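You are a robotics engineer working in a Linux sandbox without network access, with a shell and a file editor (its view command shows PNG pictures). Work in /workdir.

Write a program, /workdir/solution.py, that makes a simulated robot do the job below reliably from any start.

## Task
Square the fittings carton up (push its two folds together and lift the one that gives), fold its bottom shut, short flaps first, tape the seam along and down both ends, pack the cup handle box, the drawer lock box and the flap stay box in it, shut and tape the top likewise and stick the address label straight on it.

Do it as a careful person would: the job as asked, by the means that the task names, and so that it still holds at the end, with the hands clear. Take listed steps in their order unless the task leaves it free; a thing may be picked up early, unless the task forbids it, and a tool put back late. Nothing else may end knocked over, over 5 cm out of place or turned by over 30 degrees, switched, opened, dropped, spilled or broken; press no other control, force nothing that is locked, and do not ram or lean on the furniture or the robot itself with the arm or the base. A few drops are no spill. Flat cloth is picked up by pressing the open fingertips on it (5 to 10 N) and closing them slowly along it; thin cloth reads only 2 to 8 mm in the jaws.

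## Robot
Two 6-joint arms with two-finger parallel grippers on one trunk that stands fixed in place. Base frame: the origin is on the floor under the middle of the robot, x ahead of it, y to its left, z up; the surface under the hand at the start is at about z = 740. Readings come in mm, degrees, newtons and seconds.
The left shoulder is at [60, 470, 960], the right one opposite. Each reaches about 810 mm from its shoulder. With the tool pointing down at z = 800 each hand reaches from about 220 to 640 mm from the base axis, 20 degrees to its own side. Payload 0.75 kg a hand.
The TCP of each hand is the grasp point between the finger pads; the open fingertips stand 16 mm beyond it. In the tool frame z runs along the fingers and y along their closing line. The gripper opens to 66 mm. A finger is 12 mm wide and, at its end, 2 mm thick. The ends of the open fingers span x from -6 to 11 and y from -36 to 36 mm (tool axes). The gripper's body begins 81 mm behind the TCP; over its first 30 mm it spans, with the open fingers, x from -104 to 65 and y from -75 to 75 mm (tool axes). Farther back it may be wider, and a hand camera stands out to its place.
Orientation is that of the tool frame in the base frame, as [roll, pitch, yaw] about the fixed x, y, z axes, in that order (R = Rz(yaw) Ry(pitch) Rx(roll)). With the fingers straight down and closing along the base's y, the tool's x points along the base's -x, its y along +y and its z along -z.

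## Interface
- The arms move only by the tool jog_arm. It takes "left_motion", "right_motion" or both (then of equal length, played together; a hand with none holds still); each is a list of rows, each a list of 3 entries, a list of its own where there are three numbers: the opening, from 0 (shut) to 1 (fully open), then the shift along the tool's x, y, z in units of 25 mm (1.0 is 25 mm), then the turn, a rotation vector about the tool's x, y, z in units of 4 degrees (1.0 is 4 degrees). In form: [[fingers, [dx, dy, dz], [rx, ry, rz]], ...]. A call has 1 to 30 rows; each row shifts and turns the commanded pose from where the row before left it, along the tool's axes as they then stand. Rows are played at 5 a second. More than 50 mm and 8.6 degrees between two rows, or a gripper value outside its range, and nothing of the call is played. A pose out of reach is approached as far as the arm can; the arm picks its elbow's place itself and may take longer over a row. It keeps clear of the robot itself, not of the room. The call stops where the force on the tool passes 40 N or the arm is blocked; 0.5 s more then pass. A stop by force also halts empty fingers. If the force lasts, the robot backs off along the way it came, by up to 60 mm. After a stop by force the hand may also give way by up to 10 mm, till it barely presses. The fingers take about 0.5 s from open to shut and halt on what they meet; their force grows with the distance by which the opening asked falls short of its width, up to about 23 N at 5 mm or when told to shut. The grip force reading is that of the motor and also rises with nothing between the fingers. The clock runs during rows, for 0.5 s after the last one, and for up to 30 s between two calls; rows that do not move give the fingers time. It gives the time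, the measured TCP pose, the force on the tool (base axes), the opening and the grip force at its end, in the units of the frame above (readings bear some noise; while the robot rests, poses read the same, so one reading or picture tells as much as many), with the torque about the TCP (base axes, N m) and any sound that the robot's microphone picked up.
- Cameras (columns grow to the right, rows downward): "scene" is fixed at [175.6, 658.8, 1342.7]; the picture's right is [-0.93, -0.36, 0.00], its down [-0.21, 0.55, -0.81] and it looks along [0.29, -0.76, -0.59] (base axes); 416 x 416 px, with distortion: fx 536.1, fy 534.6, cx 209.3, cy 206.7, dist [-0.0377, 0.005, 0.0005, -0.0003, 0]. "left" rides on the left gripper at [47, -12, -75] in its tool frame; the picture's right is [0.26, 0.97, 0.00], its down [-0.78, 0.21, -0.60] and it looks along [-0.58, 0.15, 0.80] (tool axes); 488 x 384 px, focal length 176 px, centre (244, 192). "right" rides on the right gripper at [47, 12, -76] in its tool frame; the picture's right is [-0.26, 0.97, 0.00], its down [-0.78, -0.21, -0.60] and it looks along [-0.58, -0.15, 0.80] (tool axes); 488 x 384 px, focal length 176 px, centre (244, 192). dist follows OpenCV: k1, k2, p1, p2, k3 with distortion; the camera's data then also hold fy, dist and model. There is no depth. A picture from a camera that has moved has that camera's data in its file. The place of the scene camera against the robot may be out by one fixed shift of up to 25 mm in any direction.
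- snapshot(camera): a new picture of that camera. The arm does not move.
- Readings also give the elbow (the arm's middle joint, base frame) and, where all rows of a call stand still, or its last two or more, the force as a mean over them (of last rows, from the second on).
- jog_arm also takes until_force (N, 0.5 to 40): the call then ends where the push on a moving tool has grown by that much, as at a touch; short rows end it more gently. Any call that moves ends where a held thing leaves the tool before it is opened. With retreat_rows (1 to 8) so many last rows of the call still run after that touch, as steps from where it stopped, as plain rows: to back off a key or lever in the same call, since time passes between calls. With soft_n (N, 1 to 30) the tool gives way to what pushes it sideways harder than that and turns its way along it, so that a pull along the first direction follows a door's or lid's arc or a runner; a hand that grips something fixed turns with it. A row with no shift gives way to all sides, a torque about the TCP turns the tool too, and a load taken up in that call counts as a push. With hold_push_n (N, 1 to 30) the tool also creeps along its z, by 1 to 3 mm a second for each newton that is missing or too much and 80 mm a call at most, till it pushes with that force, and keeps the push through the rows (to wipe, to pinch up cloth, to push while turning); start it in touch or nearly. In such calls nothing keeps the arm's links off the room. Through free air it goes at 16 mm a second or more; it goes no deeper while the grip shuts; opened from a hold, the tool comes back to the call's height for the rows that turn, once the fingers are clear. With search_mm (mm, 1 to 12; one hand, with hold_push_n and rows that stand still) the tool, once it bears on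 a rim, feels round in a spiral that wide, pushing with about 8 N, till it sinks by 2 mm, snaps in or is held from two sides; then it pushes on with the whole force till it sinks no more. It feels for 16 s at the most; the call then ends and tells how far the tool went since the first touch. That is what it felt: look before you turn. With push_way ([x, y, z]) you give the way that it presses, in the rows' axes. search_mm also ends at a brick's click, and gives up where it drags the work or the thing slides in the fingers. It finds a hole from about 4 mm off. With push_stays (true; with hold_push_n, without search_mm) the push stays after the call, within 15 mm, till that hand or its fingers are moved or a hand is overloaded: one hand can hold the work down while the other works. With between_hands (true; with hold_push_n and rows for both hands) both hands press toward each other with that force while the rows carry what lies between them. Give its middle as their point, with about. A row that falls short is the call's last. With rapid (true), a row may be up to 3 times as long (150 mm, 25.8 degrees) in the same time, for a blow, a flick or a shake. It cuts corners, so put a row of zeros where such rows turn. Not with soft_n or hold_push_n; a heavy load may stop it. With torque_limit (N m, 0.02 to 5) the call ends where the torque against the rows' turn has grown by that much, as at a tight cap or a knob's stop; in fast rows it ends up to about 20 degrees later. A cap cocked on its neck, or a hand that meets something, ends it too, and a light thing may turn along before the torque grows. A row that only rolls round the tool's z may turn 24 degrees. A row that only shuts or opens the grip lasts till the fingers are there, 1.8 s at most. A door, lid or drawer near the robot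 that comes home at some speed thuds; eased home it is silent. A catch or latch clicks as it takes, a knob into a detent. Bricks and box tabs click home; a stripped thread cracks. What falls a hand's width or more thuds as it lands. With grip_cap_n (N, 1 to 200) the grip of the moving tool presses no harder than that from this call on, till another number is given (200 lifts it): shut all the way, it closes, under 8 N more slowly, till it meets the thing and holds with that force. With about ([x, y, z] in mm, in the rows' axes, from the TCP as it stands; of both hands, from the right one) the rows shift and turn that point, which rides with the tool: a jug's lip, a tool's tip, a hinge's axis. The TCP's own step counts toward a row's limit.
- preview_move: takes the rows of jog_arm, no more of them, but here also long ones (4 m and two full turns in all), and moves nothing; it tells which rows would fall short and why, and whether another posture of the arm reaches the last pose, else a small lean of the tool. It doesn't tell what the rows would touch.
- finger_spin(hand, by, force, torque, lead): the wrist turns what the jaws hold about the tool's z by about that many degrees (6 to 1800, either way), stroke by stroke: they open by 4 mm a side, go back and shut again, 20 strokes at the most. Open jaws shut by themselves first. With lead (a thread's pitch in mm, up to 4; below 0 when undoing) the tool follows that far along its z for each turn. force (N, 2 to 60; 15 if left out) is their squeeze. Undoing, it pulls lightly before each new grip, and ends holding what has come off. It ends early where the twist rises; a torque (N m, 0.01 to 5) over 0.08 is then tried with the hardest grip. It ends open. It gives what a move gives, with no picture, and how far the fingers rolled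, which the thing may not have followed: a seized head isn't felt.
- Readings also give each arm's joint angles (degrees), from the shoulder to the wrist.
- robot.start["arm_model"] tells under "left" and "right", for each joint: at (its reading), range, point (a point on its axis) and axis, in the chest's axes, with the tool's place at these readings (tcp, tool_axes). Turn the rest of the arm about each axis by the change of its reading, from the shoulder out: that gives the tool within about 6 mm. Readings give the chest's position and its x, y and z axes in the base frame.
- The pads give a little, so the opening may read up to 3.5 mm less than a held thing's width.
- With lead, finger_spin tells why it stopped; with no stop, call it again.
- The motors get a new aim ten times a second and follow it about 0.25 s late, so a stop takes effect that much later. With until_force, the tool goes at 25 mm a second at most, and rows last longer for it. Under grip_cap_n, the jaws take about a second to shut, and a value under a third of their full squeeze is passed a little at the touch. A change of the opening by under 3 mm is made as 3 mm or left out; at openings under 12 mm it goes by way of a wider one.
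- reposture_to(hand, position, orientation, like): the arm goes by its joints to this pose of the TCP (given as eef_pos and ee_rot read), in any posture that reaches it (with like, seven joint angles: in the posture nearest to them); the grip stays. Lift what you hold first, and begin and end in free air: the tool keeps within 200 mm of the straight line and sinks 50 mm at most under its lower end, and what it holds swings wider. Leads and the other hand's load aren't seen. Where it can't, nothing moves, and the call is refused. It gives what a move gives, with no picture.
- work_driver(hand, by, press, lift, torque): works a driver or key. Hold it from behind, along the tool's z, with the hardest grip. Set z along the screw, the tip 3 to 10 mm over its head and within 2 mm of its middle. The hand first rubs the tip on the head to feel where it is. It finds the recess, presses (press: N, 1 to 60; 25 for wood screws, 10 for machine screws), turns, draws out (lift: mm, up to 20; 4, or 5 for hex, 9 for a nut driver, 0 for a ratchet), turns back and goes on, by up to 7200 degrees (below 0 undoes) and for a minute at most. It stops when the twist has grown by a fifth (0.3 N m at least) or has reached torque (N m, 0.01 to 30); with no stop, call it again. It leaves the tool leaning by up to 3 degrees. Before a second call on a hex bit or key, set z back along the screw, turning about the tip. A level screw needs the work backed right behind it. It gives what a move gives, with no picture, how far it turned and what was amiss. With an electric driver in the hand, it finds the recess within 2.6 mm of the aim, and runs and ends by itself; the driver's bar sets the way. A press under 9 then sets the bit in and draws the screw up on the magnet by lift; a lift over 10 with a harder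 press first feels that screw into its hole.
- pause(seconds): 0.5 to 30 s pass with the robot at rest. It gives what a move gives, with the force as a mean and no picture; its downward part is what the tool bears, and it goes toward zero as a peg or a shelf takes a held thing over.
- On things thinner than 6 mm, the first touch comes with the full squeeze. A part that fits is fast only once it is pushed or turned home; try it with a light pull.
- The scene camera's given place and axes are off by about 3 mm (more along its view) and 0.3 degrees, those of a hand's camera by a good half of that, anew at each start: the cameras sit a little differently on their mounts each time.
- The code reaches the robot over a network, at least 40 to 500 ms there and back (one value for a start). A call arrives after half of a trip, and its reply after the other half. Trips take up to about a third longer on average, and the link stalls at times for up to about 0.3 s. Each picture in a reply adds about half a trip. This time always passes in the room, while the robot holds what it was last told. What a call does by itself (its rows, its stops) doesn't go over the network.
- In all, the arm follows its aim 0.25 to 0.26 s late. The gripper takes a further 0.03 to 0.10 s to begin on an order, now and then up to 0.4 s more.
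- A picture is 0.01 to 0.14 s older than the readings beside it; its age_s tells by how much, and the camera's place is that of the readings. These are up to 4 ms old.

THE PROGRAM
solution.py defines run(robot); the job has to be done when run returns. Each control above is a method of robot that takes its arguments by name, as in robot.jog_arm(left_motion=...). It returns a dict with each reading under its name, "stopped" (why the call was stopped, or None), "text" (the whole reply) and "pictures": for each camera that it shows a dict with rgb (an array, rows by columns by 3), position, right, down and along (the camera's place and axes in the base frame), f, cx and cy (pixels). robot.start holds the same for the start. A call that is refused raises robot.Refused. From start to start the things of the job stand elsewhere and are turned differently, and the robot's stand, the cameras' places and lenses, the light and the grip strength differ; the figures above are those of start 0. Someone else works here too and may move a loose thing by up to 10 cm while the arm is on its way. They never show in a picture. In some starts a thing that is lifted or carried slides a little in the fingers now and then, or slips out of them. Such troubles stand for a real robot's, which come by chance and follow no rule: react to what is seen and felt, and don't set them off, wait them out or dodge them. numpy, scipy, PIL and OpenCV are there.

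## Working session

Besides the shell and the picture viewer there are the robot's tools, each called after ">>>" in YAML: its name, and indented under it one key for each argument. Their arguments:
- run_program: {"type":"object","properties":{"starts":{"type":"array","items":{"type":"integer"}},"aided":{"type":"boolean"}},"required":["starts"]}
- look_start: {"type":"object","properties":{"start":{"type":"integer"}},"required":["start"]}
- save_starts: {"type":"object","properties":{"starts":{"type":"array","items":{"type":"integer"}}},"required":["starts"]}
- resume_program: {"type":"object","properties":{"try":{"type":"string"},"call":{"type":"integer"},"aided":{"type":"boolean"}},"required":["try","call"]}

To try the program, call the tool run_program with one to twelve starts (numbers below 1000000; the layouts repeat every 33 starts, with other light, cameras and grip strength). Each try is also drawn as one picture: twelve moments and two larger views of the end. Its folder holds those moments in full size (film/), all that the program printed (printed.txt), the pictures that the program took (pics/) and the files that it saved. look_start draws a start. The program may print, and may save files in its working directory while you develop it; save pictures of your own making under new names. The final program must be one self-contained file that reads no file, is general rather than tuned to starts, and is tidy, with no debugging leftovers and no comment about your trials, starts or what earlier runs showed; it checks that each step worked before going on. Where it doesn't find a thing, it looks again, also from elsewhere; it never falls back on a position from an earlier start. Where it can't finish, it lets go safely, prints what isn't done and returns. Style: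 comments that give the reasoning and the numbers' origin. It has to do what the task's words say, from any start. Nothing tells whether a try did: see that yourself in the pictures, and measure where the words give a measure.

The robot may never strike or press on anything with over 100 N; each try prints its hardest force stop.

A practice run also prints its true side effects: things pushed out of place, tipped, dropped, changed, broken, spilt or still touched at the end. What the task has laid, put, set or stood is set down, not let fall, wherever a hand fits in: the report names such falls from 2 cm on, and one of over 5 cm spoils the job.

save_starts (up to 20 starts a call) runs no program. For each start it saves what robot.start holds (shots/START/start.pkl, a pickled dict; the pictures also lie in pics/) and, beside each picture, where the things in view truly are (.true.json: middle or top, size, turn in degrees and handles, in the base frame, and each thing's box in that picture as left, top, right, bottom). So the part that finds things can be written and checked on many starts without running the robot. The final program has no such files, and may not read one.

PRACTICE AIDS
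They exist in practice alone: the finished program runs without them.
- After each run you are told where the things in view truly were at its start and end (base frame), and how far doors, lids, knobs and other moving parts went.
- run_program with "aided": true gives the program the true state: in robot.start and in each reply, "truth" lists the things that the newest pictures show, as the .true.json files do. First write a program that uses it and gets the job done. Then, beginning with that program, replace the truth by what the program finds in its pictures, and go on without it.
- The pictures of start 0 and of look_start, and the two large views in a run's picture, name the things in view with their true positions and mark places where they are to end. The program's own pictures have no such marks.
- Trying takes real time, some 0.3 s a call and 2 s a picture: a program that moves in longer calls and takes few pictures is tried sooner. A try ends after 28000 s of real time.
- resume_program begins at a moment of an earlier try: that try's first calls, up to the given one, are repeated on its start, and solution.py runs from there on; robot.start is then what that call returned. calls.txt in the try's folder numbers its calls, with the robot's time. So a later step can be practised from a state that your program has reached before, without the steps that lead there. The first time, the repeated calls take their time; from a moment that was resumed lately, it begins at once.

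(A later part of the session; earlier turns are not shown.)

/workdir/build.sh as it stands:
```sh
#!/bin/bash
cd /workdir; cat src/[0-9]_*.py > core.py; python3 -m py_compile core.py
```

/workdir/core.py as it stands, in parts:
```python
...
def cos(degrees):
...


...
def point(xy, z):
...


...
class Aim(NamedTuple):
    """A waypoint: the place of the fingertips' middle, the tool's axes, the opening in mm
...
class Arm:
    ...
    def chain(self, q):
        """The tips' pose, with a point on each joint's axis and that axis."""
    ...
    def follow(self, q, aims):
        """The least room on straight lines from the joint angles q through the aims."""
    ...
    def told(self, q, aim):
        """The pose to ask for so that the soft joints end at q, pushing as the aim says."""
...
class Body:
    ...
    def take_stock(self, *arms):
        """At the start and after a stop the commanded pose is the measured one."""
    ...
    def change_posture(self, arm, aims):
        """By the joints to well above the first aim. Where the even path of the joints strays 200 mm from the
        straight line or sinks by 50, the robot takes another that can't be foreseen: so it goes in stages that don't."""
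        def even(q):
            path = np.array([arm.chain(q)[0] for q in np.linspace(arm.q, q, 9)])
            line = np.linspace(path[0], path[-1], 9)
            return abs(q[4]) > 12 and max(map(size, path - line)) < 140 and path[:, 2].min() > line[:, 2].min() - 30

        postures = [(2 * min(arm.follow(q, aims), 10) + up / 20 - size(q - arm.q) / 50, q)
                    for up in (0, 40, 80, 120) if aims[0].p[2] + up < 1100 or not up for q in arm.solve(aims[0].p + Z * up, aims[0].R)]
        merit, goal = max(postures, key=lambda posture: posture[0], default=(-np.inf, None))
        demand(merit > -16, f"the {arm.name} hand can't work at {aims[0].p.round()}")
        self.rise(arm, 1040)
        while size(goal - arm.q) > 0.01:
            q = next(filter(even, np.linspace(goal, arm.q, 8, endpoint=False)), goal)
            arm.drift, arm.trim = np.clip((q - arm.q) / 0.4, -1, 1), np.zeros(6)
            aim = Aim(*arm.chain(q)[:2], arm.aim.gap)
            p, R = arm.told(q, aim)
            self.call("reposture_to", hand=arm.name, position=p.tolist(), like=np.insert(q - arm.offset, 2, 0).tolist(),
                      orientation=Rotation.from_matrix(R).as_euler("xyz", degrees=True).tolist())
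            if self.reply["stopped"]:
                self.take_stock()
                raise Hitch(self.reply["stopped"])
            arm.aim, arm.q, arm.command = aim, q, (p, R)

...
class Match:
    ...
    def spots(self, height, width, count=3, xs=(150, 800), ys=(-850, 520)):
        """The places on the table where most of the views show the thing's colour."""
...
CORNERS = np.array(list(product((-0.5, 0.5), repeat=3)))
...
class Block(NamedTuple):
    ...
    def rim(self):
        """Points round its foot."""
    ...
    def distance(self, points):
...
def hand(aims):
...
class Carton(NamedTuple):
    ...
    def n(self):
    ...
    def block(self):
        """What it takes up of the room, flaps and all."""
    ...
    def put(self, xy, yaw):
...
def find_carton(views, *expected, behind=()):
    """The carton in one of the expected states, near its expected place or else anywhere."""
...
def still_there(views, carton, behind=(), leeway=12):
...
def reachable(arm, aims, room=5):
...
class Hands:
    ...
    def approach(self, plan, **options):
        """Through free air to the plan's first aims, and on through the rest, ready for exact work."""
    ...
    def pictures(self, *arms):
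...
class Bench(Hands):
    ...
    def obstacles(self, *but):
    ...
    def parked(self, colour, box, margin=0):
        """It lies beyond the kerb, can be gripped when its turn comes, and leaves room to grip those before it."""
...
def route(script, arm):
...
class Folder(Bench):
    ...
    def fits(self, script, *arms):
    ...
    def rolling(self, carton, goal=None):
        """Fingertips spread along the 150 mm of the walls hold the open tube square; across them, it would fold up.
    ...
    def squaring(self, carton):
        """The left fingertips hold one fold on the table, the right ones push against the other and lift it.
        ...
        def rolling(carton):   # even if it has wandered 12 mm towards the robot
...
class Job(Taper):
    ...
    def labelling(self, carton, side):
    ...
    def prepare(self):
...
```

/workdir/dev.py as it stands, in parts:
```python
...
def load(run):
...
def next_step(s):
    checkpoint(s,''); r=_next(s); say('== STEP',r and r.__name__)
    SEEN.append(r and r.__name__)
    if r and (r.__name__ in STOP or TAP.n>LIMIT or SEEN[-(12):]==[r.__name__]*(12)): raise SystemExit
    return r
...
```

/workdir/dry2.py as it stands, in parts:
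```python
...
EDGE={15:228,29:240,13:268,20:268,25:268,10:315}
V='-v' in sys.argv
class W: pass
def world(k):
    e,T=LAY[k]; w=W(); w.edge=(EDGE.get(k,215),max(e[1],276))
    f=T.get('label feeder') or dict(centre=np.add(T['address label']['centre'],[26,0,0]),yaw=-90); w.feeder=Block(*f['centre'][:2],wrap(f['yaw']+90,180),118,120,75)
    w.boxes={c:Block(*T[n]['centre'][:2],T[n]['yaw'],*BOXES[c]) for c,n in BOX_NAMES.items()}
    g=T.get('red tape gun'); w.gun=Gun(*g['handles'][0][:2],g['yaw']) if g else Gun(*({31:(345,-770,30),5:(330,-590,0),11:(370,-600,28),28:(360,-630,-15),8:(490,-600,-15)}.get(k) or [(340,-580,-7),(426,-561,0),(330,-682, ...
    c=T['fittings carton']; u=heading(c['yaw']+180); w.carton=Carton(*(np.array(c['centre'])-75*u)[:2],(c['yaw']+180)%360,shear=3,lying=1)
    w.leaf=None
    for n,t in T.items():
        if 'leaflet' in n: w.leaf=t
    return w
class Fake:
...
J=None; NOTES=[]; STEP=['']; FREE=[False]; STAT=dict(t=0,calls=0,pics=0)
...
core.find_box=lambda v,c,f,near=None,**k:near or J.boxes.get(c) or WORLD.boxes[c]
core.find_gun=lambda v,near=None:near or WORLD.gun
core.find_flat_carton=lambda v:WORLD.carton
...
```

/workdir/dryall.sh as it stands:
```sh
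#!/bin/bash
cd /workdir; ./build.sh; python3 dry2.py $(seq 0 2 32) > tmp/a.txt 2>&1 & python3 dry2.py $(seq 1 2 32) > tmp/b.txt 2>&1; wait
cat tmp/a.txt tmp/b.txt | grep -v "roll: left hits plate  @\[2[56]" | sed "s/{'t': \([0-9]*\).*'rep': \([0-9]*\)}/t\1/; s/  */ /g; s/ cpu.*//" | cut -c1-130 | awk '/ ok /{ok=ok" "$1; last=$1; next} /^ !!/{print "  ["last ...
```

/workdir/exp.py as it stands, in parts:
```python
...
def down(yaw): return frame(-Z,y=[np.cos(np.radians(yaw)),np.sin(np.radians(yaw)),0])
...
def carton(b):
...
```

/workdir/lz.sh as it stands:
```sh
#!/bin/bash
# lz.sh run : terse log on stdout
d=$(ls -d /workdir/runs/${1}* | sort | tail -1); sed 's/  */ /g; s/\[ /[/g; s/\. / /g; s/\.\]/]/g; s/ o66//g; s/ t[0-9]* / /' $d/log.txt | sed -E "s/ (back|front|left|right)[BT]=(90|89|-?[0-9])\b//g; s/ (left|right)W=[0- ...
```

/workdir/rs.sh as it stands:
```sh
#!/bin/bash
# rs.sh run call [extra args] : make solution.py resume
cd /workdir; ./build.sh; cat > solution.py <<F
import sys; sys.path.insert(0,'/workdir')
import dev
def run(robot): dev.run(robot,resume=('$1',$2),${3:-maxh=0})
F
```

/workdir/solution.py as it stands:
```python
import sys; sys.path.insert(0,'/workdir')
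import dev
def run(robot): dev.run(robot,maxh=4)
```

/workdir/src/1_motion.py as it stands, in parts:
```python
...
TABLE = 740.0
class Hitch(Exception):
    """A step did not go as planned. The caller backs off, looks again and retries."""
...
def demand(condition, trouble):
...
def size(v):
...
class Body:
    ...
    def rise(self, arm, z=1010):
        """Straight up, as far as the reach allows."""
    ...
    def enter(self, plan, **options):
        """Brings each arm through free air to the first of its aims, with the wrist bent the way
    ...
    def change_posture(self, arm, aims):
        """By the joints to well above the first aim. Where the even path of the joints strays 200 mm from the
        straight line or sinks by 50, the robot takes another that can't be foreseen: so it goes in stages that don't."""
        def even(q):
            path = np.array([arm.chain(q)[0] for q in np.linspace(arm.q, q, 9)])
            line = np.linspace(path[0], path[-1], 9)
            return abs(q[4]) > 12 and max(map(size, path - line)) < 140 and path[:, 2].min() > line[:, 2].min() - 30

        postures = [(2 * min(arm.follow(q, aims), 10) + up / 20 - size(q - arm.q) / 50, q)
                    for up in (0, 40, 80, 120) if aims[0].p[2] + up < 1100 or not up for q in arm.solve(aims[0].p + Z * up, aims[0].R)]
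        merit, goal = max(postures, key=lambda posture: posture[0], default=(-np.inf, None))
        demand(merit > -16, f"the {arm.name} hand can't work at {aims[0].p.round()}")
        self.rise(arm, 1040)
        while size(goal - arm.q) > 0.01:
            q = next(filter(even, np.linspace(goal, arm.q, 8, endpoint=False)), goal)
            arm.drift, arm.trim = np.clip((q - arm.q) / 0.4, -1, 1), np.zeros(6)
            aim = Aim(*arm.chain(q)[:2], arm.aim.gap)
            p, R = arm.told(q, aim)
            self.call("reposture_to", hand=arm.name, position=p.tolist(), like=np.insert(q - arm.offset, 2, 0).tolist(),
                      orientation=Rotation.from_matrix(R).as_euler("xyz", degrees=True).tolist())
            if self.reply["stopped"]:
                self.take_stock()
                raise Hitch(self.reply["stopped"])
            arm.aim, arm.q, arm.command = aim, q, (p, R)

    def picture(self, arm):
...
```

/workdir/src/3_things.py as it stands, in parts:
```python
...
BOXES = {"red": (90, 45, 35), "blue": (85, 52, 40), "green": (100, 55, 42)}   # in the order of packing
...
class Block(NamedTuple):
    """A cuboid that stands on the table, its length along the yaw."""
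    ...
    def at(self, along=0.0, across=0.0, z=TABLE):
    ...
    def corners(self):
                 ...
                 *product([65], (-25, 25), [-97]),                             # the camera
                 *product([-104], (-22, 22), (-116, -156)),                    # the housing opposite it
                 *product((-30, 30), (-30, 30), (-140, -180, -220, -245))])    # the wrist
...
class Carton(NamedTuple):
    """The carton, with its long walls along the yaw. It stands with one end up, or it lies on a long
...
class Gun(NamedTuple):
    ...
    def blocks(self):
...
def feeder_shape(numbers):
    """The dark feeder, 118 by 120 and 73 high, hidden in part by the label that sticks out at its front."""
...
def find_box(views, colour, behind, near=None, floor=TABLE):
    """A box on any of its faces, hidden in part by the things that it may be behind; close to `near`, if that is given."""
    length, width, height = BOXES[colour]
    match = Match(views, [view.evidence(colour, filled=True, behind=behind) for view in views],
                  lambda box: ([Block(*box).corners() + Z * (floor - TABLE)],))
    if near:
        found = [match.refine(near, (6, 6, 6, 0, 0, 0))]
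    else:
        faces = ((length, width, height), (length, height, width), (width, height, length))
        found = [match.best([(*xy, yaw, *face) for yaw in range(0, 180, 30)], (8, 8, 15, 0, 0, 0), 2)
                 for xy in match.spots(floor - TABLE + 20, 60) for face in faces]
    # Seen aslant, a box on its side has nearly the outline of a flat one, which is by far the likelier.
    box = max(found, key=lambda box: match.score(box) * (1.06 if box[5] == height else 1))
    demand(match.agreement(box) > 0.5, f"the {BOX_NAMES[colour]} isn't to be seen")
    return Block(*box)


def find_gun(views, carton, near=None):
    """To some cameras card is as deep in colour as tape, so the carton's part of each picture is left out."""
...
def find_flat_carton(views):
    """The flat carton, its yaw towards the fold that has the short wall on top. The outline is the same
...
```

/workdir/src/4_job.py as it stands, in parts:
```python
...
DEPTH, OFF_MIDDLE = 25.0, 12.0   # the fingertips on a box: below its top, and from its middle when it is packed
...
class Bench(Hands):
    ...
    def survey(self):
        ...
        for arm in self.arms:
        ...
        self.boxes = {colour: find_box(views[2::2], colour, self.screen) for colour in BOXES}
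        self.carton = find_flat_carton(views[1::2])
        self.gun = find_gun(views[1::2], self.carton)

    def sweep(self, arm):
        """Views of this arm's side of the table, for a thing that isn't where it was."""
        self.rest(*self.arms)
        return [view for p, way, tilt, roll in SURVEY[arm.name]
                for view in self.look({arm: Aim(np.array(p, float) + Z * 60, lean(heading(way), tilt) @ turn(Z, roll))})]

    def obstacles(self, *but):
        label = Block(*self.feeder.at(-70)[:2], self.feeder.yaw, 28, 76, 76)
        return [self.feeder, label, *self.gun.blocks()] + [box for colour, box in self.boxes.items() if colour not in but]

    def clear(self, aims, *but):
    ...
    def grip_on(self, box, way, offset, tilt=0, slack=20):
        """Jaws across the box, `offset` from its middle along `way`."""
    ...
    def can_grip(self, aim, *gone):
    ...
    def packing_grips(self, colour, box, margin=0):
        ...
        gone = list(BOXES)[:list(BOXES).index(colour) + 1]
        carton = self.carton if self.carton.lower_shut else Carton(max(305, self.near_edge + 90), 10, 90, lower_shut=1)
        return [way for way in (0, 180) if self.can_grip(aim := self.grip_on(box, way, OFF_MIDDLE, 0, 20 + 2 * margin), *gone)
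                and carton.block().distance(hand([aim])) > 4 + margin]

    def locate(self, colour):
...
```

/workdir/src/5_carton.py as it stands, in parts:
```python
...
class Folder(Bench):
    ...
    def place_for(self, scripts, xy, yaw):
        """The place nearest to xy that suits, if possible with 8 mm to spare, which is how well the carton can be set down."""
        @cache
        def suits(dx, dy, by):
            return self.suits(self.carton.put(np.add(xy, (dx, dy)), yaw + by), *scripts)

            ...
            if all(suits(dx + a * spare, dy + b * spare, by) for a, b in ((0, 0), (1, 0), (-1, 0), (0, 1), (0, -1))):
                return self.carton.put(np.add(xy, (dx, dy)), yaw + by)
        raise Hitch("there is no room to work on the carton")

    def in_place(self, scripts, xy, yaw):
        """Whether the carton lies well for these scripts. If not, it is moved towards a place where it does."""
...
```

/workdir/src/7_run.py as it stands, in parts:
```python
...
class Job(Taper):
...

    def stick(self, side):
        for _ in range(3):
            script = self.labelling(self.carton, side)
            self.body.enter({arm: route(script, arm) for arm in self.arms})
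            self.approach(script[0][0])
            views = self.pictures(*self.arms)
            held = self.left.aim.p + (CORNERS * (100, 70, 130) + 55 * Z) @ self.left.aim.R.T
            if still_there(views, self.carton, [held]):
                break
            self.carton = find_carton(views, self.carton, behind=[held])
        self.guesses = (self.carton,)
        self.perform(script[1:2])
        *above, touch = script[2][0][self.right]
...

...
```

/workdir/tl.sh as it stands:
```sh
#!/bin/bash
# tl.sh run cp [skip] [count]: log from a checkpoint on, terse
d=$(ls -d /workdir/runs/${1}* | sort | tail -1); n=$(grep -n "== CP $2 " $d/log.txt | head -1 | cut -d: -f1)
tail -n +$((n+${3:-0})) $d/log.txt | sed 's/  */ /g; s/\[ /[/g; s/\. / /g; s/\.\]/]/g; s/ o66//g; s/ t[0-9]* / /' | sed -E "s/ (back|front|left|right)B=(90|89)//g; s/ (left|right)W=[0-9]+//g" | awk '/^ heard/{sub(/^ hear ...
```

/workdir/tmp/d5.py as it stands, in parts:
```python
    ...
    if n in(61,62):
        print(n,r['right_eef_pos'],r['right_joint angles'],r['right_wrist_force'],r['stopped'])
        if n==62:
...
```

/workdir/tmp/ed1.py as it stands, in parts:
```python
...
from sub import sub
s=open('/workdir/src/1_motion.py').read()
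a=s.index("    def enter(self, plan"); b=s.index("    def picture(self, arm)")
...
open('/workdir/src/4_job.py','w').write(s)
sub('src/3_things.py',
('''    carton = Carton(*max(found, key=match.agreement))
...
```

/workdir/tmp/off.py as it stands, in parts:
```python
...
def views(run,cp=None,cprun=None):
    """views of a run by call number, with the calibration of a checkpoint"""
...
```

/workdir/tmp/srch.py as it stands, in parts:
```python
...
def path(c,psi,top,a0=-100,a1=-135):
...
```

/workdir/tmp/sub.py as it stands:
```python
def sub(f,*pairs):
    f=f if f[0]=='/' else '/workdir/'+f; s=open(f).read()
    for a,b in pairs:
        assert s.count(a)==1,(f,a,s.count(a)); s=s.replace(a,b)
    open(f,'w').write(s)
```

View /workdir/tmp/a.png

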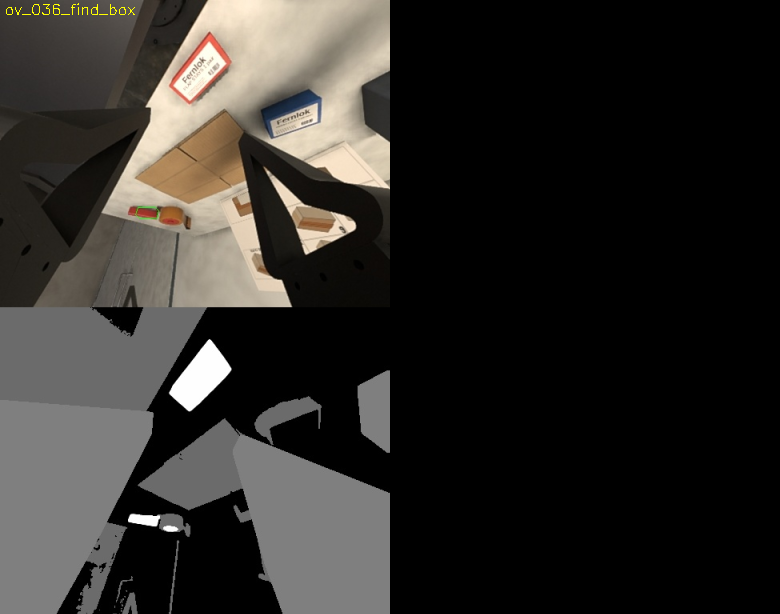

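```bash
cd /workdir && cat > tmp/t20.py <<'EOF'
import sys; sys.path.insert(0,'/workdir/tmp')
from off import *
job=pickle.load(open(glob.glob('/workdir/runs/099_start170/cp/122.pkl')[0],'rb')); s=job
print(np.round(s.gun),np.round(s.feeder),{k:np.round(v[:3]) for k,v in s.boxes.items()},s.near_edge)
def opened(carton, shear=83):
    return carton.put(point(carton, 0) + carton.u * (75 * (cos(carton.shear) - cos(shear)) - 12), carton.yaw)._replace(shear=shear)
def why(c):
    names=['feeder','label','handle','head',*s.boxes,'plate']; obs=s.obstacles()+[s.plate]; o=[]
    o+=['C'+n[:2] for n,t in zip(names[:-1],obs) if t.distance(c.block().rim())<=8]
    for tag,sc in (('s',s.squaring(c)),('r',s.rolling(opened(c._replace(x=c.x-12))))):
        for arm in s.arms:
            a=route(sc,arm); P=hand(a); o+=[tag+arm.name[0]+n[:2] for n,t in zip(names,obs) if t.distance(P)<=4]
            if not reachable(arm,a,4): o.append(tag+arm.name[0]+'Q')
    return ','.join(o) or 'OK'
for y in range(-190,-391,-20): print(y,' | '.join(f"{why(s.carton.put((x,y),90)):22s}" for x in (290,310,330,350,370,390)))
EOF
python3 tmp/t20.py; W=130 ./tl.sh 099_start167 501 0 30
```

```text
[ 407. -644.   16.    0.] [471.  13.  -5. 118. 120.  75.] {'red': array([346., 227.,  90.]), 'blue': array([440., 216.,  90.]), 'green': array([261., 232., 270.])} 200.0
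-190 Cfe,Cla,rlpl,rrpl      | Cfe,Cla                | Cfe,Cla,slla           | Cfe,Cla,slfe,slla      | Cfe,Cla,slfe,slla,rlfe,rlla | Cfe,Cla,slfe,slla,rlfe,rlla
-210 Cfe,Cla,rlpl,rrpl      | Cfe,Cla                | Cfe,Cla,slla           | Cfe,Cla,slfe,slla,rlla | Cfe,Cla,slfe,slla,rlfe,rlla | Cfe,Cla,slfe,slla,rlfe,rlla
-230 Cfe,rlpl,rrpl          | Cfe,slla               | Cfe,slla               | Cfe,slfe,slla,rlla     | Cfe,slfe,slla,rlfe,rlla | Cfe,slfe,slla,rlfe,rlla
-250 rlpl,rrpl              | slla                   | slla                   | slfe,slla,rlla         | slfe,slla,rlfe,rlla    | slfe,slla,srhe,rlfe,rlla
-270 rlpl,rrpl              | slla                   | slfe,slla,rlla         | slfe,slla,rlla         | slfe,slla,rlfe,rlla    | slfe,slla,srhe,rlfe,rlla
-290 rlpl,rrpl              | slla                   | slfe,slla,rlla         | slfe,slla,rlla         | slfe,slla,rlfe,rlla    | slfe,slla,srhe,rlfe,rlla
-310 rlpl,rrpl,rrQ          | slla,rrQ               | slfe,slla              | slfe,slla,rrQ          | slfe,slla,rlfe,rlla,rrQ | slfe,slla,srhe,rlfe,rlla,rrQ
-330 rlpl,rrpl,rrQ          | rrQ                    | slfe,rrQ               | slfe,srha,rrQ          | slfe,slla,srha,rlfe,rlla,rrQ | slfe,slla,slQ,srha,srhe,rlfe,rlla,rrQ
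-350 rlpl,rrpl,rrQ          | rrQ                    | Che,srha,rrQ           | Che,srha,rrQ           | Che,slfe,slla,slQ,srha,rlla,rrQ | Che,slfe,slla,slQ,srha,rlfe,rlla,rlQ,rrQ
-370 rlpl,rrpl,rrQ          | srha,rrQ               | Che,slQ,srha,rrQ       | Che,slQ,srha,rlQ,rrQ   | Che,slla,slQ,srha,rlla,rlQ,rrQ | Che,slfe,slQ,srha,rlfe,rlla,rlQ,rrQ
-390 slQ,srha,rlpl,rrpl,rrQ | slQ,srha,rrQ           | Che,slQ,srha,rlQ,rrQ   | Che,slQ,srha,rlQ,rrQ   | Che,slla,slQ,srha,rlla,rlQ,rrQ | Che,slfe,slQ,srha,rlfe,rlla,rlQ,rrQ
== CP 501 t1046
#502 r [483 -625 1040] e[0 3 -2] F[1 0 -3]
#504 l [275 -47 948] e[0 2 2] F[-1 4 1] | r [444 -216 948] e[-2 0 -8] F[1 0 1]
 find_carton [359.9 -130.9 139.7 90 88 90 90 0 1 ] agree 0.97 in[367 -134 748] -40 backT=90 backW=91 frontT=90 leftT=91 rightT=91
 tape_seen [1 1 1] agree 0.97 true [412.0, -643.0, 769.0] 16.0 0
== STEP label
#507 l [275 -47 1010] e[-2 1 1] F[0 -1 -2]
#508 r [444 -216 1010] e[0 -1 -7] F[-1 -1 -1]
#509 l [310 330 1000] e[-2 0 0] F[1 -2 0] | r [310 -450 1000] e[-2 -1 -4] F[2 0 0]
#510 l [476 141 965] e[1 0 3] F[-3 2 -1]
 find_feeder [523.7 105.4 -36.3 118 120 75 ] agree 0.71 true [527.0, 104.0, 777.0] -126.0 0
 label_on_feeder 1.0 agree 0.71 true [506.0, 119.0, 815.0] -126.0 0
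#512 l [476 141 1040] e[-2 -1 1] F[-4 3 -1]
#514 l [408 190 885] e[-3 3 -7] F[0 0 1] o26
#515 l [437 169 825] e[-2 1 -6] F[-1 0 2] o26
#516 l [468 146 814] e[-1 0 -1] F[-1 1 2] o26
#517 l [468 146 814] e[0 -1 3] F[-7 5 8] o3
#518 l [445 163 820] e[-1 2 -1] F[2 -1 -3] o0
#519 l [400 196 945] e[-2 0 -2] F[0 0 -3] o0
#520 l [400 196 950] e[-1 0 -2] F[1 0 -2] o0
 REFUSED reposture_to it found no way there; nothing moved
== HITCH Hitch('reposture_to was refused: it found no way there; nothing moved')
#521 l [399 196 948] e[1 -1 3] F[0 0 -2] o25
#522 l [364 221 989] e[1 1 5] F[2 -1 -1] o25
#524 l [310 330 1000] e[-2 1 -5] F[1 1 1]
#525 r [306 -451 996] e[-1 0 0] F[2 0 1]
#526 r [306 -451 1061] e[-1 -1 -1] F[1 -1 -2]
#527 r [310 -450 1000] e[-1 -1 0] F[0 0 1]
== CP 527 t1106
== STEP label
```

```bash
cd /workdir && cat > tmp/t21.py <<'EOF'
import sys; sys.path.insert(0,'/workdir/tmp')
from off import *
job=pickle.load(open(glob.glob('/workdir/runs/099_start167/cp/527.pkl')[0],'rb')); s=job; b=s.body
for n,name,k,r in dev.load('099_start167'):
    if n in (513,519,520): print(n,name,k if name!='jog_arm' else '',r['left_joint angles'],r['right_joint angles'])
    if n==520: b.reply=r
b.take_stock(); arm=s.left
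class R:
    class Refused(Exception): pass
    def reposture_to(self,**k): print(np.round(k['like']),np.round(k['position'])); 
def call(name,**k): print(np.round(k['like']),np.round(k['position']))
b.call=call; b.rise=lambda *a:0
peels=s.peels(); print(list(peels))
for side in (1,-1):
    b.take_stock(); sc=s.labelling(s.carton,side); print(side,s.fits(sc),arm.follow(arm.q,route(sc,arm)))
    try: b.change_posture(arm,route(sc,arm))
    except Hitch as h: print(h)
EOF
python3 tmp/t21.py; grep -h -B2 "REFUSED" runs/*/log.txt | cut -c1-120 | tail -12; grep -c "" runs/097_start162/calls.txt; grep -n -i "refus" runs/097_start162/calls.txt | cut -c1-300
```

```text
513 reposture_to {'hand': 'left', 'position': [403.9485967327921, 206.73789940216125, 940.7680134669993], 'like': [39.71865561544736, 0.7016150969784921, 0.0, 138.45615261481802, 14.170683591785652, -21.270945642524946, -95.56111444902851], 'orientation': [117.94973867688203, 4.27372916260474, 58.28318696729743]} [39.6, 1.3, 0.0, 138.7, 14.1, -20.9, -95.8] [3.2, -19.6, 0.0, 119.3, 3.1, 80.7, 2.6]
519 jog_arm  [40.0, -4.2, 0.0, 139.4, 17.3, -17.2, -99.2] [3.2, -19.8, 0.0, 119.4, 3.1, 80.7, 2.6]
520 jog_arm  [40.0, -5.0, 0.0, 138.9, 18.9, -15.9, -101.0] [3.2, -19.8, 0.0, 119.4, 3.1, 80.7, 2.6]
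[(20, 1), (20, -1), (27, 1), (27, -1)]
1 True -inf
[ 65.  41.   0.  42. -16.  60. -58.] [ 381. -109. 1035.]
-1 True -inf
[ 62.  35.   0.  54. 146. -58. -63.] [ 440.  -42. 1038.]
[ 65.  41.   0.  42. 164. -64. -58.] [ 378.  -98. 1027.]
   find_carton [ 324.9 -223.5   89.8   82.     0.     0.     0.     1.     0. ] agree 0.98 in[ 285 -214  818] -91 backW=
== STEP roll
   REFUSED reposture_to it found no way there; nothing moved
--
   find_feeder [569.2 106.3   2.6 118.  120.   75. ] agree 0.84 true [564.0, 108.0, 777.0] -87.0 0
   label_on_feeder 1.0 agree 0.84 true [538.0, 107.0, 815.0] -87.0 0
   REFUSED reposture_to it found no way there; nothing moved
--
#519 t1090 l [400 196 945] e[-2  0 -2] F[ 0  0 -3] o0
#520 t1091 l [400 196 950] e[-1  0 -2] F[ 1  0 -2] o0
   REFUSED reposture_to it found no way there; nothing moved
622
```

```bash
cd /workdir && cat > tmp/x1.py <<'EOF'
import numpy as np, dev, core
from core import *
def go(job):
    b=job.body; b.reply=b.robot.start; b.take_stock(); arm=job.left; arm.aim=arm.aim.opened(0)
    goal=np.array([65,41,42,-16,60,-58.])+arm.offset; q0=arm.q.copy()
    for q in np.linspace(goal,q0,8,endpoint=False):
        aim=Aim(*arm.chain(q)[:2],0); p,R=arm.told(q,aim)
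        path=np.array([arm.chain(x)[0] for x in np.linspace(q0,q,9)]); line=np.linspace(path[0],path[-1],9)
        try:
            r=b.robot.reposture_to(hand='left',position=p.tolist(),like=np.insert(q-arm.offset,2,0).tolist(),orientation=Rotation.from_matrix(R).as_euler('xyz',degrees=True).tolist())
            print('OK',q.round(),r['left_joint angles'],r['clock']); break
        except b.robot.Refused as e: print(q.round(),aim.p.round(),max(map(size,path-line))//1,path[:,2].min()//1,e)
    q=goal; aim=Aim(*arm.chain(q)[:2],0); p,R=arm.told(q,aim)
    try: r=b.robot.reposture_to(hand='left',position=p.tolist(),like=np.insert(q-arm.offset,2,0).tolist(),orientation=Rotation.from_matrix(R).as_euler('xyz',degrees=True).tolist()); print('OK goal',r['left_joint angles'])
    except b.robot.Refused as e: print('goal',e)
EOF
./rs.sh 099_start167 527 "then=__import__('tmp.x1').x1.go"
```

```text
(no output)
```

>>> resume_program:
  try: "099_start167"
  call: 520
  aided: false

```text
start 167: the program ran to its end; ended at 1097 s after 6 calls; force stops 0; side effects: carton label is still touched; picture: runs/100_start167/film.png
truly, at the start (base frame, mm): fittings carton middle [302.0, -195.0, 742.0], turned -97.0 degrees; cup handle box middle [366.0, 113.0, 761.0], turned 74.0 degrees; fittings carton inside top [258.0, -189.0, 818.0], turned -97.0 degrees; drawer lock box middle [261.0, 54.0, 760.0], turned -120.0 degrees; flap stay box middle [244.0, 221.0, 757.0], turned -93.0 degrees; address label middle [506.0, 119.0, 815.0], turned -126.0 degrees; fittings carton back top flap middle [372.0, -354.0, 751.0], turned to 0.0 degrees (shut 90.0, open 0.0); fittings carton front top flap middle [390.0, -206.0, 742.0], turned to 0.0 degrees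 (shut 90.0, open 0.0); fittings carton left top flap middle [391.0, -170.0, 748.0], turned to 0.0 degrees (shut 90.0, open 0.0); leaflet middle [621.0, -274.0, 873.0], turned -93.0 degrees; fittings carton back wall middle [284.0, -344.0, 751.0], turned to 178.0 degrees (shut 90.0, open 0.0); fittings carton left wall middle [306.0, -160.0, 748.0], turned to 2.0 degrees (shut 90.0, open 0.0); label feeder middle [527.0, 104.0, 777.0], turned -126.0 degrees; fittings carton back bottom flap middle [196.0, -333.0, 751.0], turned to 0.0 degrees (shut 90.0, open 0.0); fittings carton front bottom flap middle [214.0, -184.0, 742.0], turned to 0.0 degrees (shut 90.0, open 0.0); fittings carton left bottom flap middle [222.0, -150.0, 748.0], turned to 0.0 degrees (shut 90.0, open 0.0)
truly, at the end (base frame, mm): fittings carton middle [416.0, -75.0, 792.0], turned -40.0 degrees; cup handle box middle [370.0, -133.0, 805.0], turned -129.0 degrees; fittings carton inside top [367.0, -134.0, 748.0], turned -40.0 degrees; drawer lock box middle [400.0, -138.0, 766.0], turned 50.0 degrees; flap stay box middle [362.0, -103.0, 763.0], turned 50.0 degrees; address label middle [409.0, -122.0, 963.0], turned -130.0 degrees; fittings carton front top flap middle [392.0, -104.0, 843.0], turned to 90.2 degrees (shut 90.0, open 0.0); fittings carton back top flap middle [344.0, -165.0, 843.0], turned to 90.2 degrees (shut 90.0, open 0.0); fittings carton left top flap middle [312.0, -87.0, 839.0], turned to 90.8 degrees (shut 90.0, open 0.0); fittings carton right top flap middle [424.0, -182.0, 838.0], turned to 91.3 degrees (shut 90.0, open 0.0); fittings carton left wall middle [282.0, -63.0, 792.0], turned to 88.9 degrees (shut 90.0, open 0.0); fittings carton back wall middle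 [320.0, -195.0, 792.0], turned to 91.1 degrees (shut 90.0, open 0.0); fittings carton right wall middle [454.0, -206.0, 792.0], turned to 88.9 degrees (shut 90.0, open 0.0); leaflet middle [621.0, -274.0, 873.0], turned -93.0 degrees; label feeder middle [527.0, 104.0, 777.0], turned -126.0 degrees; red tape gun middle [497.0, -601.0, 769.0], turned 16.0 degrees
truly, parts that move: fittings carton back top flap turns from 90 (shut) to 0 (open) degrees: 0 at the start, -0.7 to 90.4 on the way, 90.2 at the end; fittings carton front top flap turns from 90 (shut) to 0 (open) degrees: 0 at the start, -0.1 to 90.4 on the way, 90.2 at the end; fittings carton left top flap turns from 90 (shut) to 0 (open) degrees: 0 at the start, 0 to 159.3 on the way, 90.8 at the end; fittings carton back wall turns from 90 (shut) to 0 (open) degrees: 178 at the start, 45 to 178 on the way, 91.1 at the end; fittings carton left wall turns from 90 (shut) to 0 (open) degrees: 2 at the start, 2 to 135 on the way, 88.9 at the end; fittings carton back bottom flap turns from 90 (shut) to 0 (open) degrees: 0 at the start, 0 to 90.4 on the way, 90 at the end; fittings carton front bottom flap turns from 90 (shut) to 0 (open) degrees: 0 at the start, -0.5 to 90.4 on the way, 90 at the end; fittings carton left bottom flap turns from 90 (shut) to 0 (open) degrees: 0 at the start, 0 to 159.3 on the way, 89.7 at the end
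[ 66.  41.  42. -19.  62. -61.] [ 387. -110. 1018.] 53.0 947.0 it found no way there; nothing moved
[ 63.  35.  54. -14.  53. -66.] [ 398.  -93. 1011.] 41.0 947.0 it found no way there; nothing moved
[ 60.  29.  66. -10.  43. -72.] [ 407.  -70. 1003.] 30.0 947.0 it found no way there; nothing moved
[ 56.  24.  78.  -6.  34. -77.] [412. -41. 995.] 21.0 947.0 it found no way there; nothing moved
OK [ 53.  18.  90.  -1.  24. -83.] [52.3, 18.6, 0.0, 92.0, 1.0, 21.5, -78.9] 1094.6
OK goal [64.9, 41.9, 0.0, 43.2, -15.7, 59.8, -58.2]
```

```bash
cd /workdir && ./lz.sh 099_start163 | sed -n '/== CP 352/,$p' | grep "find_\|still\|HITCH\|CP \|STOP\|heard\| o[0-9]" | grep -v " o0$" | cut -c1-135 | head -70
```

```text
== CP 352 t743
 find_carton [305.1 -23.4 89.2 90 0 0 0 0 1 ] agree 0.95 in[305 -26 748] -91 backW=91
 find_carton [304.9 -26.2 89.3 90 0 0 0 0 1 ] agree 0.97 in[305 -26 748] -91 backW=91
 find_box [326.7 -4.1 0.1 90 45 35 ] agree 0.92 red true [325.0, -4.0, 763.0] 0.0 6
== CP 358 t756
 find_carton [305 -26.5 89.3 90 0 0 0 0 1 ] agree 0.97 in[305 -26 748] -91 backW=91
 find_box [254.3 304.9 91.7 85 52 40 ] agree 0.67 blue true [256.0, 216.0, 760.0] 92.0 0
 find_box [260 218.7 91.2 85 52 40 ] agree 0.96 blue true [256.0, 216.0, 760.0] 92.0 0
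 find_box [259.5 219.4 91.6 85 52 40 ] agree 0.97 blue true [256.0, 216.0, 760.0] 92.0 0
== HITCH Hitch("the drawer lock box isn't in the jaws")
#376 l [259 209 755] e[1 1 0] F[1 -2 0] o25
#377 l [259 209 820] e[3 0 3] F[0 -1 -2] o25
#378 l [259 209 1010] e[1 4 4] F[1 -1 -2] o25
== CP 382 t808
 find_carton [304.6 -26.3 89.4 90 0 0 0 0 1 ] agree 0.96 in[305 -26 748] -91 backW=91
 find_box FAILED the drawer lock box isn't to be seen [(0.0)]
 find_box [231.8 154.8 92.5 85 52 40 ] agree 0.92 blue true [231.0, 153.0, 760.0] 93.0 0
 find_box [233.4 155.7 91.9 85 52 40 ] agree 0.95 blue true [231.0, 153.0, 760.0] 93.0 0
 STOP stopped in row 3 (left hand): the force on the tool passed its limit at 42 N (the readings are from after the 
== HITCH Hitch('stopped in row 3 (left hand): the force on the tool passed its limit at 42 N (the readings are from after the stop); th
#399 l [234 136 828] e[0 0 -3] F[1 -2 24] o25
#400 l [248 137 890] e[-3 11 -21] F[0 0 -2] o25
#401 l [248 137 1010] e[2 5 -23] F[0 -1 -2] o25
== CP 405 t853
 find_carton [304.7 -12.2 90 90 0 0 0 0 1 ] agree 0.96 in[305 -26 748] -91 backW=91
 find_box FAILED the drawer lock box isn't to be seen [(0.0)]
 find_box [233.5 155.7 91.4 85 52 40 ] agree 0.95 blue true [231.0, 153.0, 760.0] 93.0 0
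 find_box [233.3 155.8 91.3 85 52 40 ] agree 0.95 blue true [231.0, 153.0, 760.0] 93.0 0
 find_box [272.2 152.9 97.2 85 52 40 ] agree 0.95 blue true [269.0, 150.0, 760.0] 97.0 0
 find_box [272.3 150.2 97.8 85 52 40 ] agree 0.97 blue true [269.0, 150.0, 760.0] 97.0 0
#439 l [272 150 755] e[-1 1 -1] F[0 0 5] o52
#440 l [260 215 767] e[-1 -2 0] F[0 -1 0] o52
#441 l [260 215 755] e[-1 0 0] F[0 1 0] o52
 find_box [258.5 214.2 90 85 52 40 ] agree 0.95 blue true [256.0, 214.0, 760.0] 89.0 0
 find_box [264 255.3 94 85 52 40 ] agree 0.96 blue true [261.0, 252.0, 760.0] 94.0 0
 find_box [264.1 255.7 94 85 52 40 ] agree 0.97 blue true [261.0, 252.0, 760.0] 94.0 0
#469 l [265 244 755] e[0 1 1] F[0 0 8] o52
#470 l [337 -43 985] e[1 -1 -7] F[-2 5 -2] o52
 still_there 0.0 agree 0.93 [-3.6 -29.1 5.3]
#473 l [265 244 770] e[-3 4 5] F[1 0 0] o52
#474 l [265 244 755] e[-3 5 4] F[0 -1 -1] o52
== HITCH Hitch('the carton has been moved')
== CP 481 t1010
 find_carton [307.3 -34.5 91.1 90 0 0 0 0 1 ] agree 0.95 in[307 -37 748] -89 backW=91
#486 r [230 -36 964] e[3 4 5] F[-2 -4 -1] o40
#487 r [230 -36 934] e[3 4 6] F[1 1 1] o40
 still_there 1.0 agree 0.96 [0.6 -16.1 -0.3]
#489 r [230 -36 888] e[1 -1 1] F[1 1 2] o40
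#490 r [230 -36 888] e[1 -1 0] F[0 1 5] o2
#491 r [228 -20 889] e[3 -3 0] F[-2 -4 0] o2
#492 r [228 -20 888] e[2 -3 0] F[-1 -3 0] o34
#493 r [228 -20 958] e[2 -2 -2] F[0 -1 -2] o34
== CP 493 t1035
 find_carton [306.3 -24.3 88.8 90 0 0 0 0 1 ] agree 0.96 in[306 -27 748] -91 backW=91
 find_carton [306.2 -27.4 89 90 0 0 0 0 1 ] agree 0.95 in[306 -27 748] -91 backW=91
 find_box [259.1 286.7 92 85 52 40 ] agree 0.91 blue true [258.0, 257.0, 760.0] 94.0 0
 find_box [261.5 259.7 -85.4 85 52 40 ] agree 0.96 blue true [258.0, 257.0, 760.0] 94.0 0
 find_box [261.2 260 -85.6 85 52 40 ] agree 0.97 blue true [258.0, 257.0, 760.0] 94.0 0
#511 l [262 248 755] e[0 0 -1] F[0 0 3] o52
#512 l [338 -58 985] e[-3 -2 -8] F[-2 6 -3] o52
 still_there 1.0 agree 0.94 [-0.3 0.7 0.6]
#515 l [338 -58 829] e[1 1 1] F[0 1 0] o52
#516 l [338 -58 792] e[0 3 -1] F[0 1 -1] o52
#517 l [338 -58 792] e[0 3 -2] F[-2 4 0] o52
#518 l [338 -58 792] e[1 0 0] F[-2 4 -1] o52
#519 l [338 -47 778] e[0 -3 5] F[-1 1 1] o52
#520 l [338 -47 778] e[-1 -4 5] F[-1 1 1] o60
#521 l [338 -47 985] e[0 -1 7] F[-2 6 -2] o60
== CP 521 t1098
 find_carton [306 -18.2 89.3 90 0 0 0 0 1 ] agree 0.92 in[306 -21 748] -91 backW=91
```

```bash
cd /workdir && grep -n "obstacles(\|\.clear(\|self.screen\|pressing(" src/*.py | cut -c1-170; cat dryx.py
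```

```text
src/4_job.py:132:        self.screen = np.concatenate(feeder_shape(self.feeder[:3]))
src/4_job.py:133:        self.boxes = {colour: find_box(views[2::2], colour, self.screen) for colour in BOXES}
src/4_job.py:143:    def obstacles(self, *but):
src/4_job.py:149:        return all(thing.distance(points) > 4 for thing in [self.plate, *self.obstacles(*but)])
src/4_job.py:159:    def pressing(self, arm, places, top, but=None, tilts=(15, 0, -20, 30, 45, 55)):
src/4_job.py:163:            if reachable(arm, [aims[0].moved(Z * 90), *aims, aims[-1].moved(Z * 90)]) and self.clear(aims, but):
src/4_job.py:175:        return self.clear([aim], *gone) and reachable(self.left, [aim.moved(Z * 120), aim])
src/4_job.py:193:            self.boxes[colour] = find_box(views, colour, self.screen)
src/4_job.py:195:            self.boxes[colour] = find_box(self.sweep(self.left), colour, self.screen)
src/4_job.py:202:        seen = self.boxes[colour] = find_box(self.pictures(arm), colour, self.screen, box)
src/4_job.py:225:                and all(thing.distance(rim) > 15 + 2 * margin for thing in self.obstacles(colour))
src/4_job.py:241:                passed = [thing.height for thing in self.obstacles(colour)
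src/4_job.py:245:                if self.can_grip(end, colour) and self.clear(passing, colour) and reachable(self.left, [start.moved(Z * 120), *route]):
src/4_job.py:253:                    self.boxes[colour] = find_box(self.pictures(self.left), colour, self.screen, spot)
src/4_job.py:266:                    and all(thing.distance(swept) > 3 for thing in self.obstacles(colour) + avoided)
src/4_job.py:268:                    and (aims := self.pressing(arm, places - 8 * heading(way), TABLE + box.height, colour))):
src/5_carton.py:36:        return script and all(self.clear(aims) and reachable(arm, aims, 4) for arm in arms or self.arms if (aims := route(script, arm)))
src/5_carton.py:43:                and all(thing.distance(rim) > 8 for thing in self.obstacles())
src/5_carton.py:113:        routes = {arm: self.pressing(arm, [middle + 100 * arm.side * heading(90 + by * (share - 0.5)) for share, middle in middles.items()],
src/5_carton.py:116:            routes, goal = {self.right: self.pressing(self.right, middles.values(), top)}, goal._replace(yaw=carton.yaw)
src/7_run.py:39:            box = find_box(views, colour, self.screen, floor=PACKING[colour][3])
def basic(core,J):
    core.find_grasp=lambda v,t,a,g,b:g
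    core.label_on_feeder=lambda *a:True
    core.label_skew=lambda *a:0
    core.tape_seen=lambda *a:(1,1,1)
PATCH=[basic]
def inside(core,J):
    f,g=core.Job.look_inside,core.Job.stow
    def look(s,c):
        f(s,c)
        if c in s.__dict__.setdefault('done',set()): return s.boxes[c]._replace(x=s.carton.x,y=s.carton.y+5*(not s.centrings),yaw=2)
    def stow(s,c): g(s,c); s.done.add(c)
    core.Job.look_inside=look; core.Job.stow=stow
PATCH.append(inside)
```

```bash
cd /workdir && python3 - <<'EOF'
import sys; sys.path.insert(0,'tmp')
from sub import sub
sub('src/3_things.py',
("*product([-104], (-22, 22), (-116, -156)),                    # the housing opposite it","*product((-104, -70, -35), (-22, 22), (-116, -156)),          # the housing opposite it"),
("for xy in match.spots(floor - TABLE + 20, 60) for face in faces]","for xy in match.spots(floor - TABLE + 20, 60, ys=(-450, 520)) for face in faces]"))
sub('src/4_job.py',
("""        self.screen = np.concatenate(feeder_shape(self.feeder[:3]))
        self.boxes = {colour: find_box(views[2::2], colour, self.screen) for colour in BOXES}
        self.carton = find_flat_carton(views[1::2])
        self.gun = find_gun(views[1::2], self.carton)
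""","""        self.carton = find_flat_carton(views[1::2])
        self.gun = find_gun(views[1::2], self.carton)
        self.boxes = {colour: find_box(views[2::2], colour, self.screen) for colour in BOXES}

    @property
    def screen(self):
        \"\"\"What is left out of a picture when a box is looked for: the feeder hides them, and the gun is red too.\"\"\"
        return [*np.concatenate(feeder_shape(self.feeder[:3])), *(block.corners() for block in self.gun.blocks())]
"""),
("""        label = Block(*self.feeder.at(-70)[:2], self.feeder.yaw, 28, 76, 76)
        return [self.feeder, label, *self.gun.blocks()] + [box for colour, box in self.boxes.items() if colour not in but]
""","""        \"\"\"All that stands on the table but the named things. The flat carton is in no hand's way.\"\"\"
        label = Block(*self.feeder.at(-70)[:2], self.feeder.yaw, 28, 76, 76)
        carton = [self.carton.block()] if self.carton.lower_shut and "carton" not in but else []
        return [self.feeder, label, *self.gun.blocks(), *carton] + [box for colour, box in self.boxes.items() if colour not in but]
"""),
("def pressing(self, arm, places, top, but=None,","def pressing(self, arm, places, top, but=\"carton\","),
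("""        carton = self.carton if self.carton.lower_shut else Carton(max(305, self.near_edge + 90), 10, 90, lower_shut=1)
        return [way for way in (0, 180) if self.can_grip(aim := self.grip_on(box, way, OFF_MIDDLE, 0, 20 + 2 * margin), *gone)
                and carton.block().distance(hand([aim])) > 4 + margin]
""","""        carton = self.carton if self.carton.lower_shut else Carton(max(305, self.near_edge + 90), 10, 90, lower_shut=1)
        return [way for way in (0, 180) if self.can_grip(aim := self.grip_on(box, way, OFF_MIDDLE, 0, 20 + 2 * margin), *gone)
                and carton.block().distance(hand([aim])) > 4 + margin]
"""))
sub('src/5_carton.py',
("all(self.clear(aims) and reachable","all(self.clear(aims, \"carton\") and reachable"),
("for thing in self.obstacles())","for thing in self.obstacles(\"carton\"))"),
("""        \"\"\"The place nearest to xy that suits, if possible with 8 mm to spare, which is how well the carton can be set down.\"\"\"
""","""        \"\"\"The place nearest to xy that suits, if possible with 8 mm to spare, which is how well the carton can be set down.
        The scripts after the first only save moving it again: they are given up if there is no room for all.\"\"\"
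"""),
("""                return self.carton.put(np.add(xy, (dx, dy)), yaw + by)
        raise Hitch("there is no room to work on the carton")
""","""                return self.carton.put(np.add(xy, (dx, dy)), yaw + by)
        demand(scripts[1:], "there is no room to work on the carton")
        return self.place_for(scripts[:-1], xy, yaw)
"""))
sub('src/1_motion.py',
("""            q = next(filter(even, np.linspace(goal, arm.q, 8, endpoint=False)), goal)
            arm.drift, arm.trim = np.clip((q - arm.q) / 0.4, -1, 1), np.zeros(6)
            aim = Aim(*arm.chain(q)[:2], arm.aim.gap)
            p, R = arm.told(q, aim)
            self.call("reposture_to", hand=arm.name, position=p.tolist(), like=np.insert(q - arm.offset, 2, 0).tolist(),
                      orientation=Rotation.from_matrix(R).as_euler("xyz", degrees=True).tolist())
            if self.reply["stopped"]:
                self.take_stock()
                raise Hitch(self.reply["stopped"])
            arm.aim, arm.q, arm.command = aim, q, (p, R)
""","""            stages = [*filter(even, np.linspace(goal, arm.q, 8, endpoint=False)), goal]
            demand(any(self.reposture(arm, q) for q in stages), f"the {arm.name} arm finds no way to {aims[0].p.round()}")

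    def reposture(self, arm, q):
        \"\"\"Whether the robot has found a way to these joint angles.\"\"\"
        arm.drift, arm.trim = np.clip((q - arm.q) / 0.4, -1, 1), np.zeros(6)
        aim = Aim(*arm.chain(q)[:2], arm.aim.gap)
        p, R = arm.told(q, aim)
        try:
            self.call("reposture_to", hand=arm.name, position=p.tolist(), like=np.insert(q - arm.offset, 2, 0).tolist(),
                      orientation=Rotation.from_matrix(R).as_euler("xyz", degrees=True).tolist())
        except Hitch:
            return False
        if self.reply["stopped"]:
            self.take_stock()
            raise Hitch(self.reply["stopped"])
        arm.aim, arm.q, arm.command = aim, q, (p, R)
        return True
"""),
("""        while size(goal - arm.q) > 0.01:
""","""        for _ in range(6):
            if size(goal - arm.q) < 0.01:
                return
"""),
("""f"the {arm.name} arm finds no way to {aims[0].p.round()}")
""","""f"the {arm.name} arm finds no way to {aims[0].p.round()}")
"""))
EOF
sed -n '/def change_posture/,/def reposture/p' src/1_motion.py | tail -12
```

```text
        postures = [(2 * min(arm.follow(q, aims), 10) + up / 20 - size(q - arm.q) / 50, q)
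                    for up in (0, 40, 80, 120) if aims[0].p[2] + up < 1100 or not up for q in arm.solve(aims[0].p + Z * up, aims[0].R)]
        merit, goal = max(postures, key=lambda posture: posture[0], default=(-np.inf, None))
        demand(merit > -16, f"the {arm.name} hand can't work at {aims[0].p.round()}")
        self.rise(arm, 1040)
        for _ in range(6):
            if size(goal - arm.q) < 0.01:
                return
            stages = [*filter(even, np.linspace(goal, arm.q, 8, endpoint=False)), goal]
            demand(any(self.reposture(arm, q) for q in stages), f"the {arm.name} arm finds no way to {aims[0].p.round()}")

    def reposture(self, arm, q):
```

```bash
cd /workdir && python3 - <<'EOF'
import sys; sys.path.insert(0,'tmp')
from sub import sub
sub('src/1_motion.py',
("""        for _ in range(6):
            if size(goal - arm.q) < 0.01:
                return
            stages = [*filter(even, np.linspace(goal, arm.q, 8, endpoint=False)), goal]
            demand(any(self.reposture(arm, q) for q in stages), f"the {arm.name} arm finds no way to {aims[0].p.round()}")
""","""        for _ in range(8):
            if not any(self.reposture(arm, q) for q in [*filter(even, np.linspace(goal, arm.q, 8, endpoint=False)), goal]):
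                break
            if size(goal - arm.q) < 0.01:
                return
        raise Hitch(f"the {arm.name} arm finds no way to {aims[0].p.round()}")
"""))
sub('src/7_run.py',
("""    def stick(self, side):
        for _ in range(3):
            script = self.labelling(self.carton, side)
            self.body.enter({arm: route(script, arm) for arm in self.arms})
            self.approach(script[0][0])
            views = self.pictures(*self.arms)
            held = self.left.aim.p + (CORNERS * (100, 70, 130) + 55 * Z) @ self.left.aim.R.T
            if still_there(views, self.carton, [held]):
                break
            self.carton = find_carton(views, self.carton, behind=[held])
        self.guesses = (self.carton,)
""","""    def offer(self, side):
        \"\"\"Brings the label over the carton. It can't be put down meanwhile, so after a hitch the hand keeps hold of it.\"\"\"
        for _ in range(4):
            with suppress(Hitch):
                script = self.labelling(self.carton, side)
                self.body.enter({arm: route(script, arm) for arm in self.arms})
                self.approach(script[0][0])
                views = self.pictures(*self.arms)
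                held = self.left.aim.p + (CORNERS * (100, 70, 130) + 55 * Z) @ self.left.aim.R.T
                if still_there(views, self.carton, [held]):
                    return script
                self.carton = find_carton(views, self.carton, behind=[held])
            self.rise(self.left)
        raise Hitch("the label can't be brought over the carton")

    def stick(self, side):
        script, self.guesses = self.offer(side), (self.carton,)
"""))
sub('dev.py',("SEEN[-(12):]==[r.__name__]*(12)","SEEN[-20:]==[r.__name__]*20"))
sub('dry2.py',("core.find_gun=lambda v,near=None:near or WORLD.gun","core.find_gun=lambda v,c,near=None:near or WORLD.gun"),
("""    w.leaf=None
""","""    if SEED:
        r=np.random.default_rng(SEED*100+k); w.feeder=w.feeder._replace(x=w.feeder.x+r.normal(0,4),y=w.feeder.y+r.normal(0,4),yaw=w.feeder.yaw+r.normal(0,1.5))
        w.boxes={c:b._replace(x=b.x+r.normal(0,2),y=b.y+r.normal(0,2),yaw=b.yaw+r.normal(0,2)) for c,b in w.boxes.items()}; w.edge=(w.edge[0]+r.choice([-10,0,5]),w.edge[1]+r.choice([-15,0,10])); w.r=r
    w.leaf=None
"""),
("V='-v' in sys.argv\n","V='-v' in sys.argv\nimport os; SEED=int(os.environ.get('SEED',0))\n"))
EOF
./build.sh; time ./dryall.sh | grep -v "right hits gun"
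```

```text
  [24] !! square: left hits plate free @[ 244. -137. 858.]
  [5] !! pack: left room @0 q[ 65. 45. 26. -5. 106. 64.] [ 304. -20. 1010.]
park: the flap stay box is still in the way
19 FAILED t178
ok: 0 2 4 6 8 10 12 14 16 18 20 22 24 26 28 30 32 1 3 5 7 9 11 13 15 17 21 23 25 27 29 31
real	4m30.303s
user	8m28.342s
sys	0m0.267s
```

```bash
cd /workdir && cat > tmp/t22.py <<'EOF'
import sys; sys.argv=['x']; sys.path.insert(0,'/workdir')
import dry2; from dry2 import *
import os
k=int(os.environ['K']); dry2.WORLD=W=world(k); J=dry2.J=Job(Fake()); print(W.edge,np.array(W.feeder),{c:np.array(b[:3]) for c,b in W.boxes.items()})
for n in ('take','draw_out'):
    def g(s,*a,f=getattr(Job,n),n=n): print(n,a,np.array(s.boxes[a[0]][:3]),s.kerb); return f(s,*a)
    setattr(Job,n,g)
try: J.prepare()
except SystemExit: pass
print({c:(np.array(b[:3]),bool(J.parked(c,b))) for c,b in J.boxes.items()})
EOF
K=19 python3 tmp/t22.py
```

```text
(215, 276) [565. 165.   0. 118. 120.  75.] {'blue': array([401.,   3., -12.]), 'red': array([ 524.,   20., -176.]), 'green': array([286.,  41., 112.])}
take ('green', 180, 0, 0, 20) [286.  41. 112.] 165
take ('blue', 0, 0, 0, 20) [401.   3. -12.] 165
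draw_out ('red',) [ 524.   20. -176.] 120
draw_out ('red',) [ 517.   59. -176.] 120
draw_out ('red',) [ 479.   73. -176.] 120
draw_out ('red',) [ 439.   73. -176.] 120
draw_out ('red',) [ 479.   73. -176.] 120
park: the flap stay box is still in the way
{'red': (array([ 439.,   73., -176.]), False), 'blue': (array([350, 215,  90]), True), 'green': (array([260, 230,  90]), True)}
```

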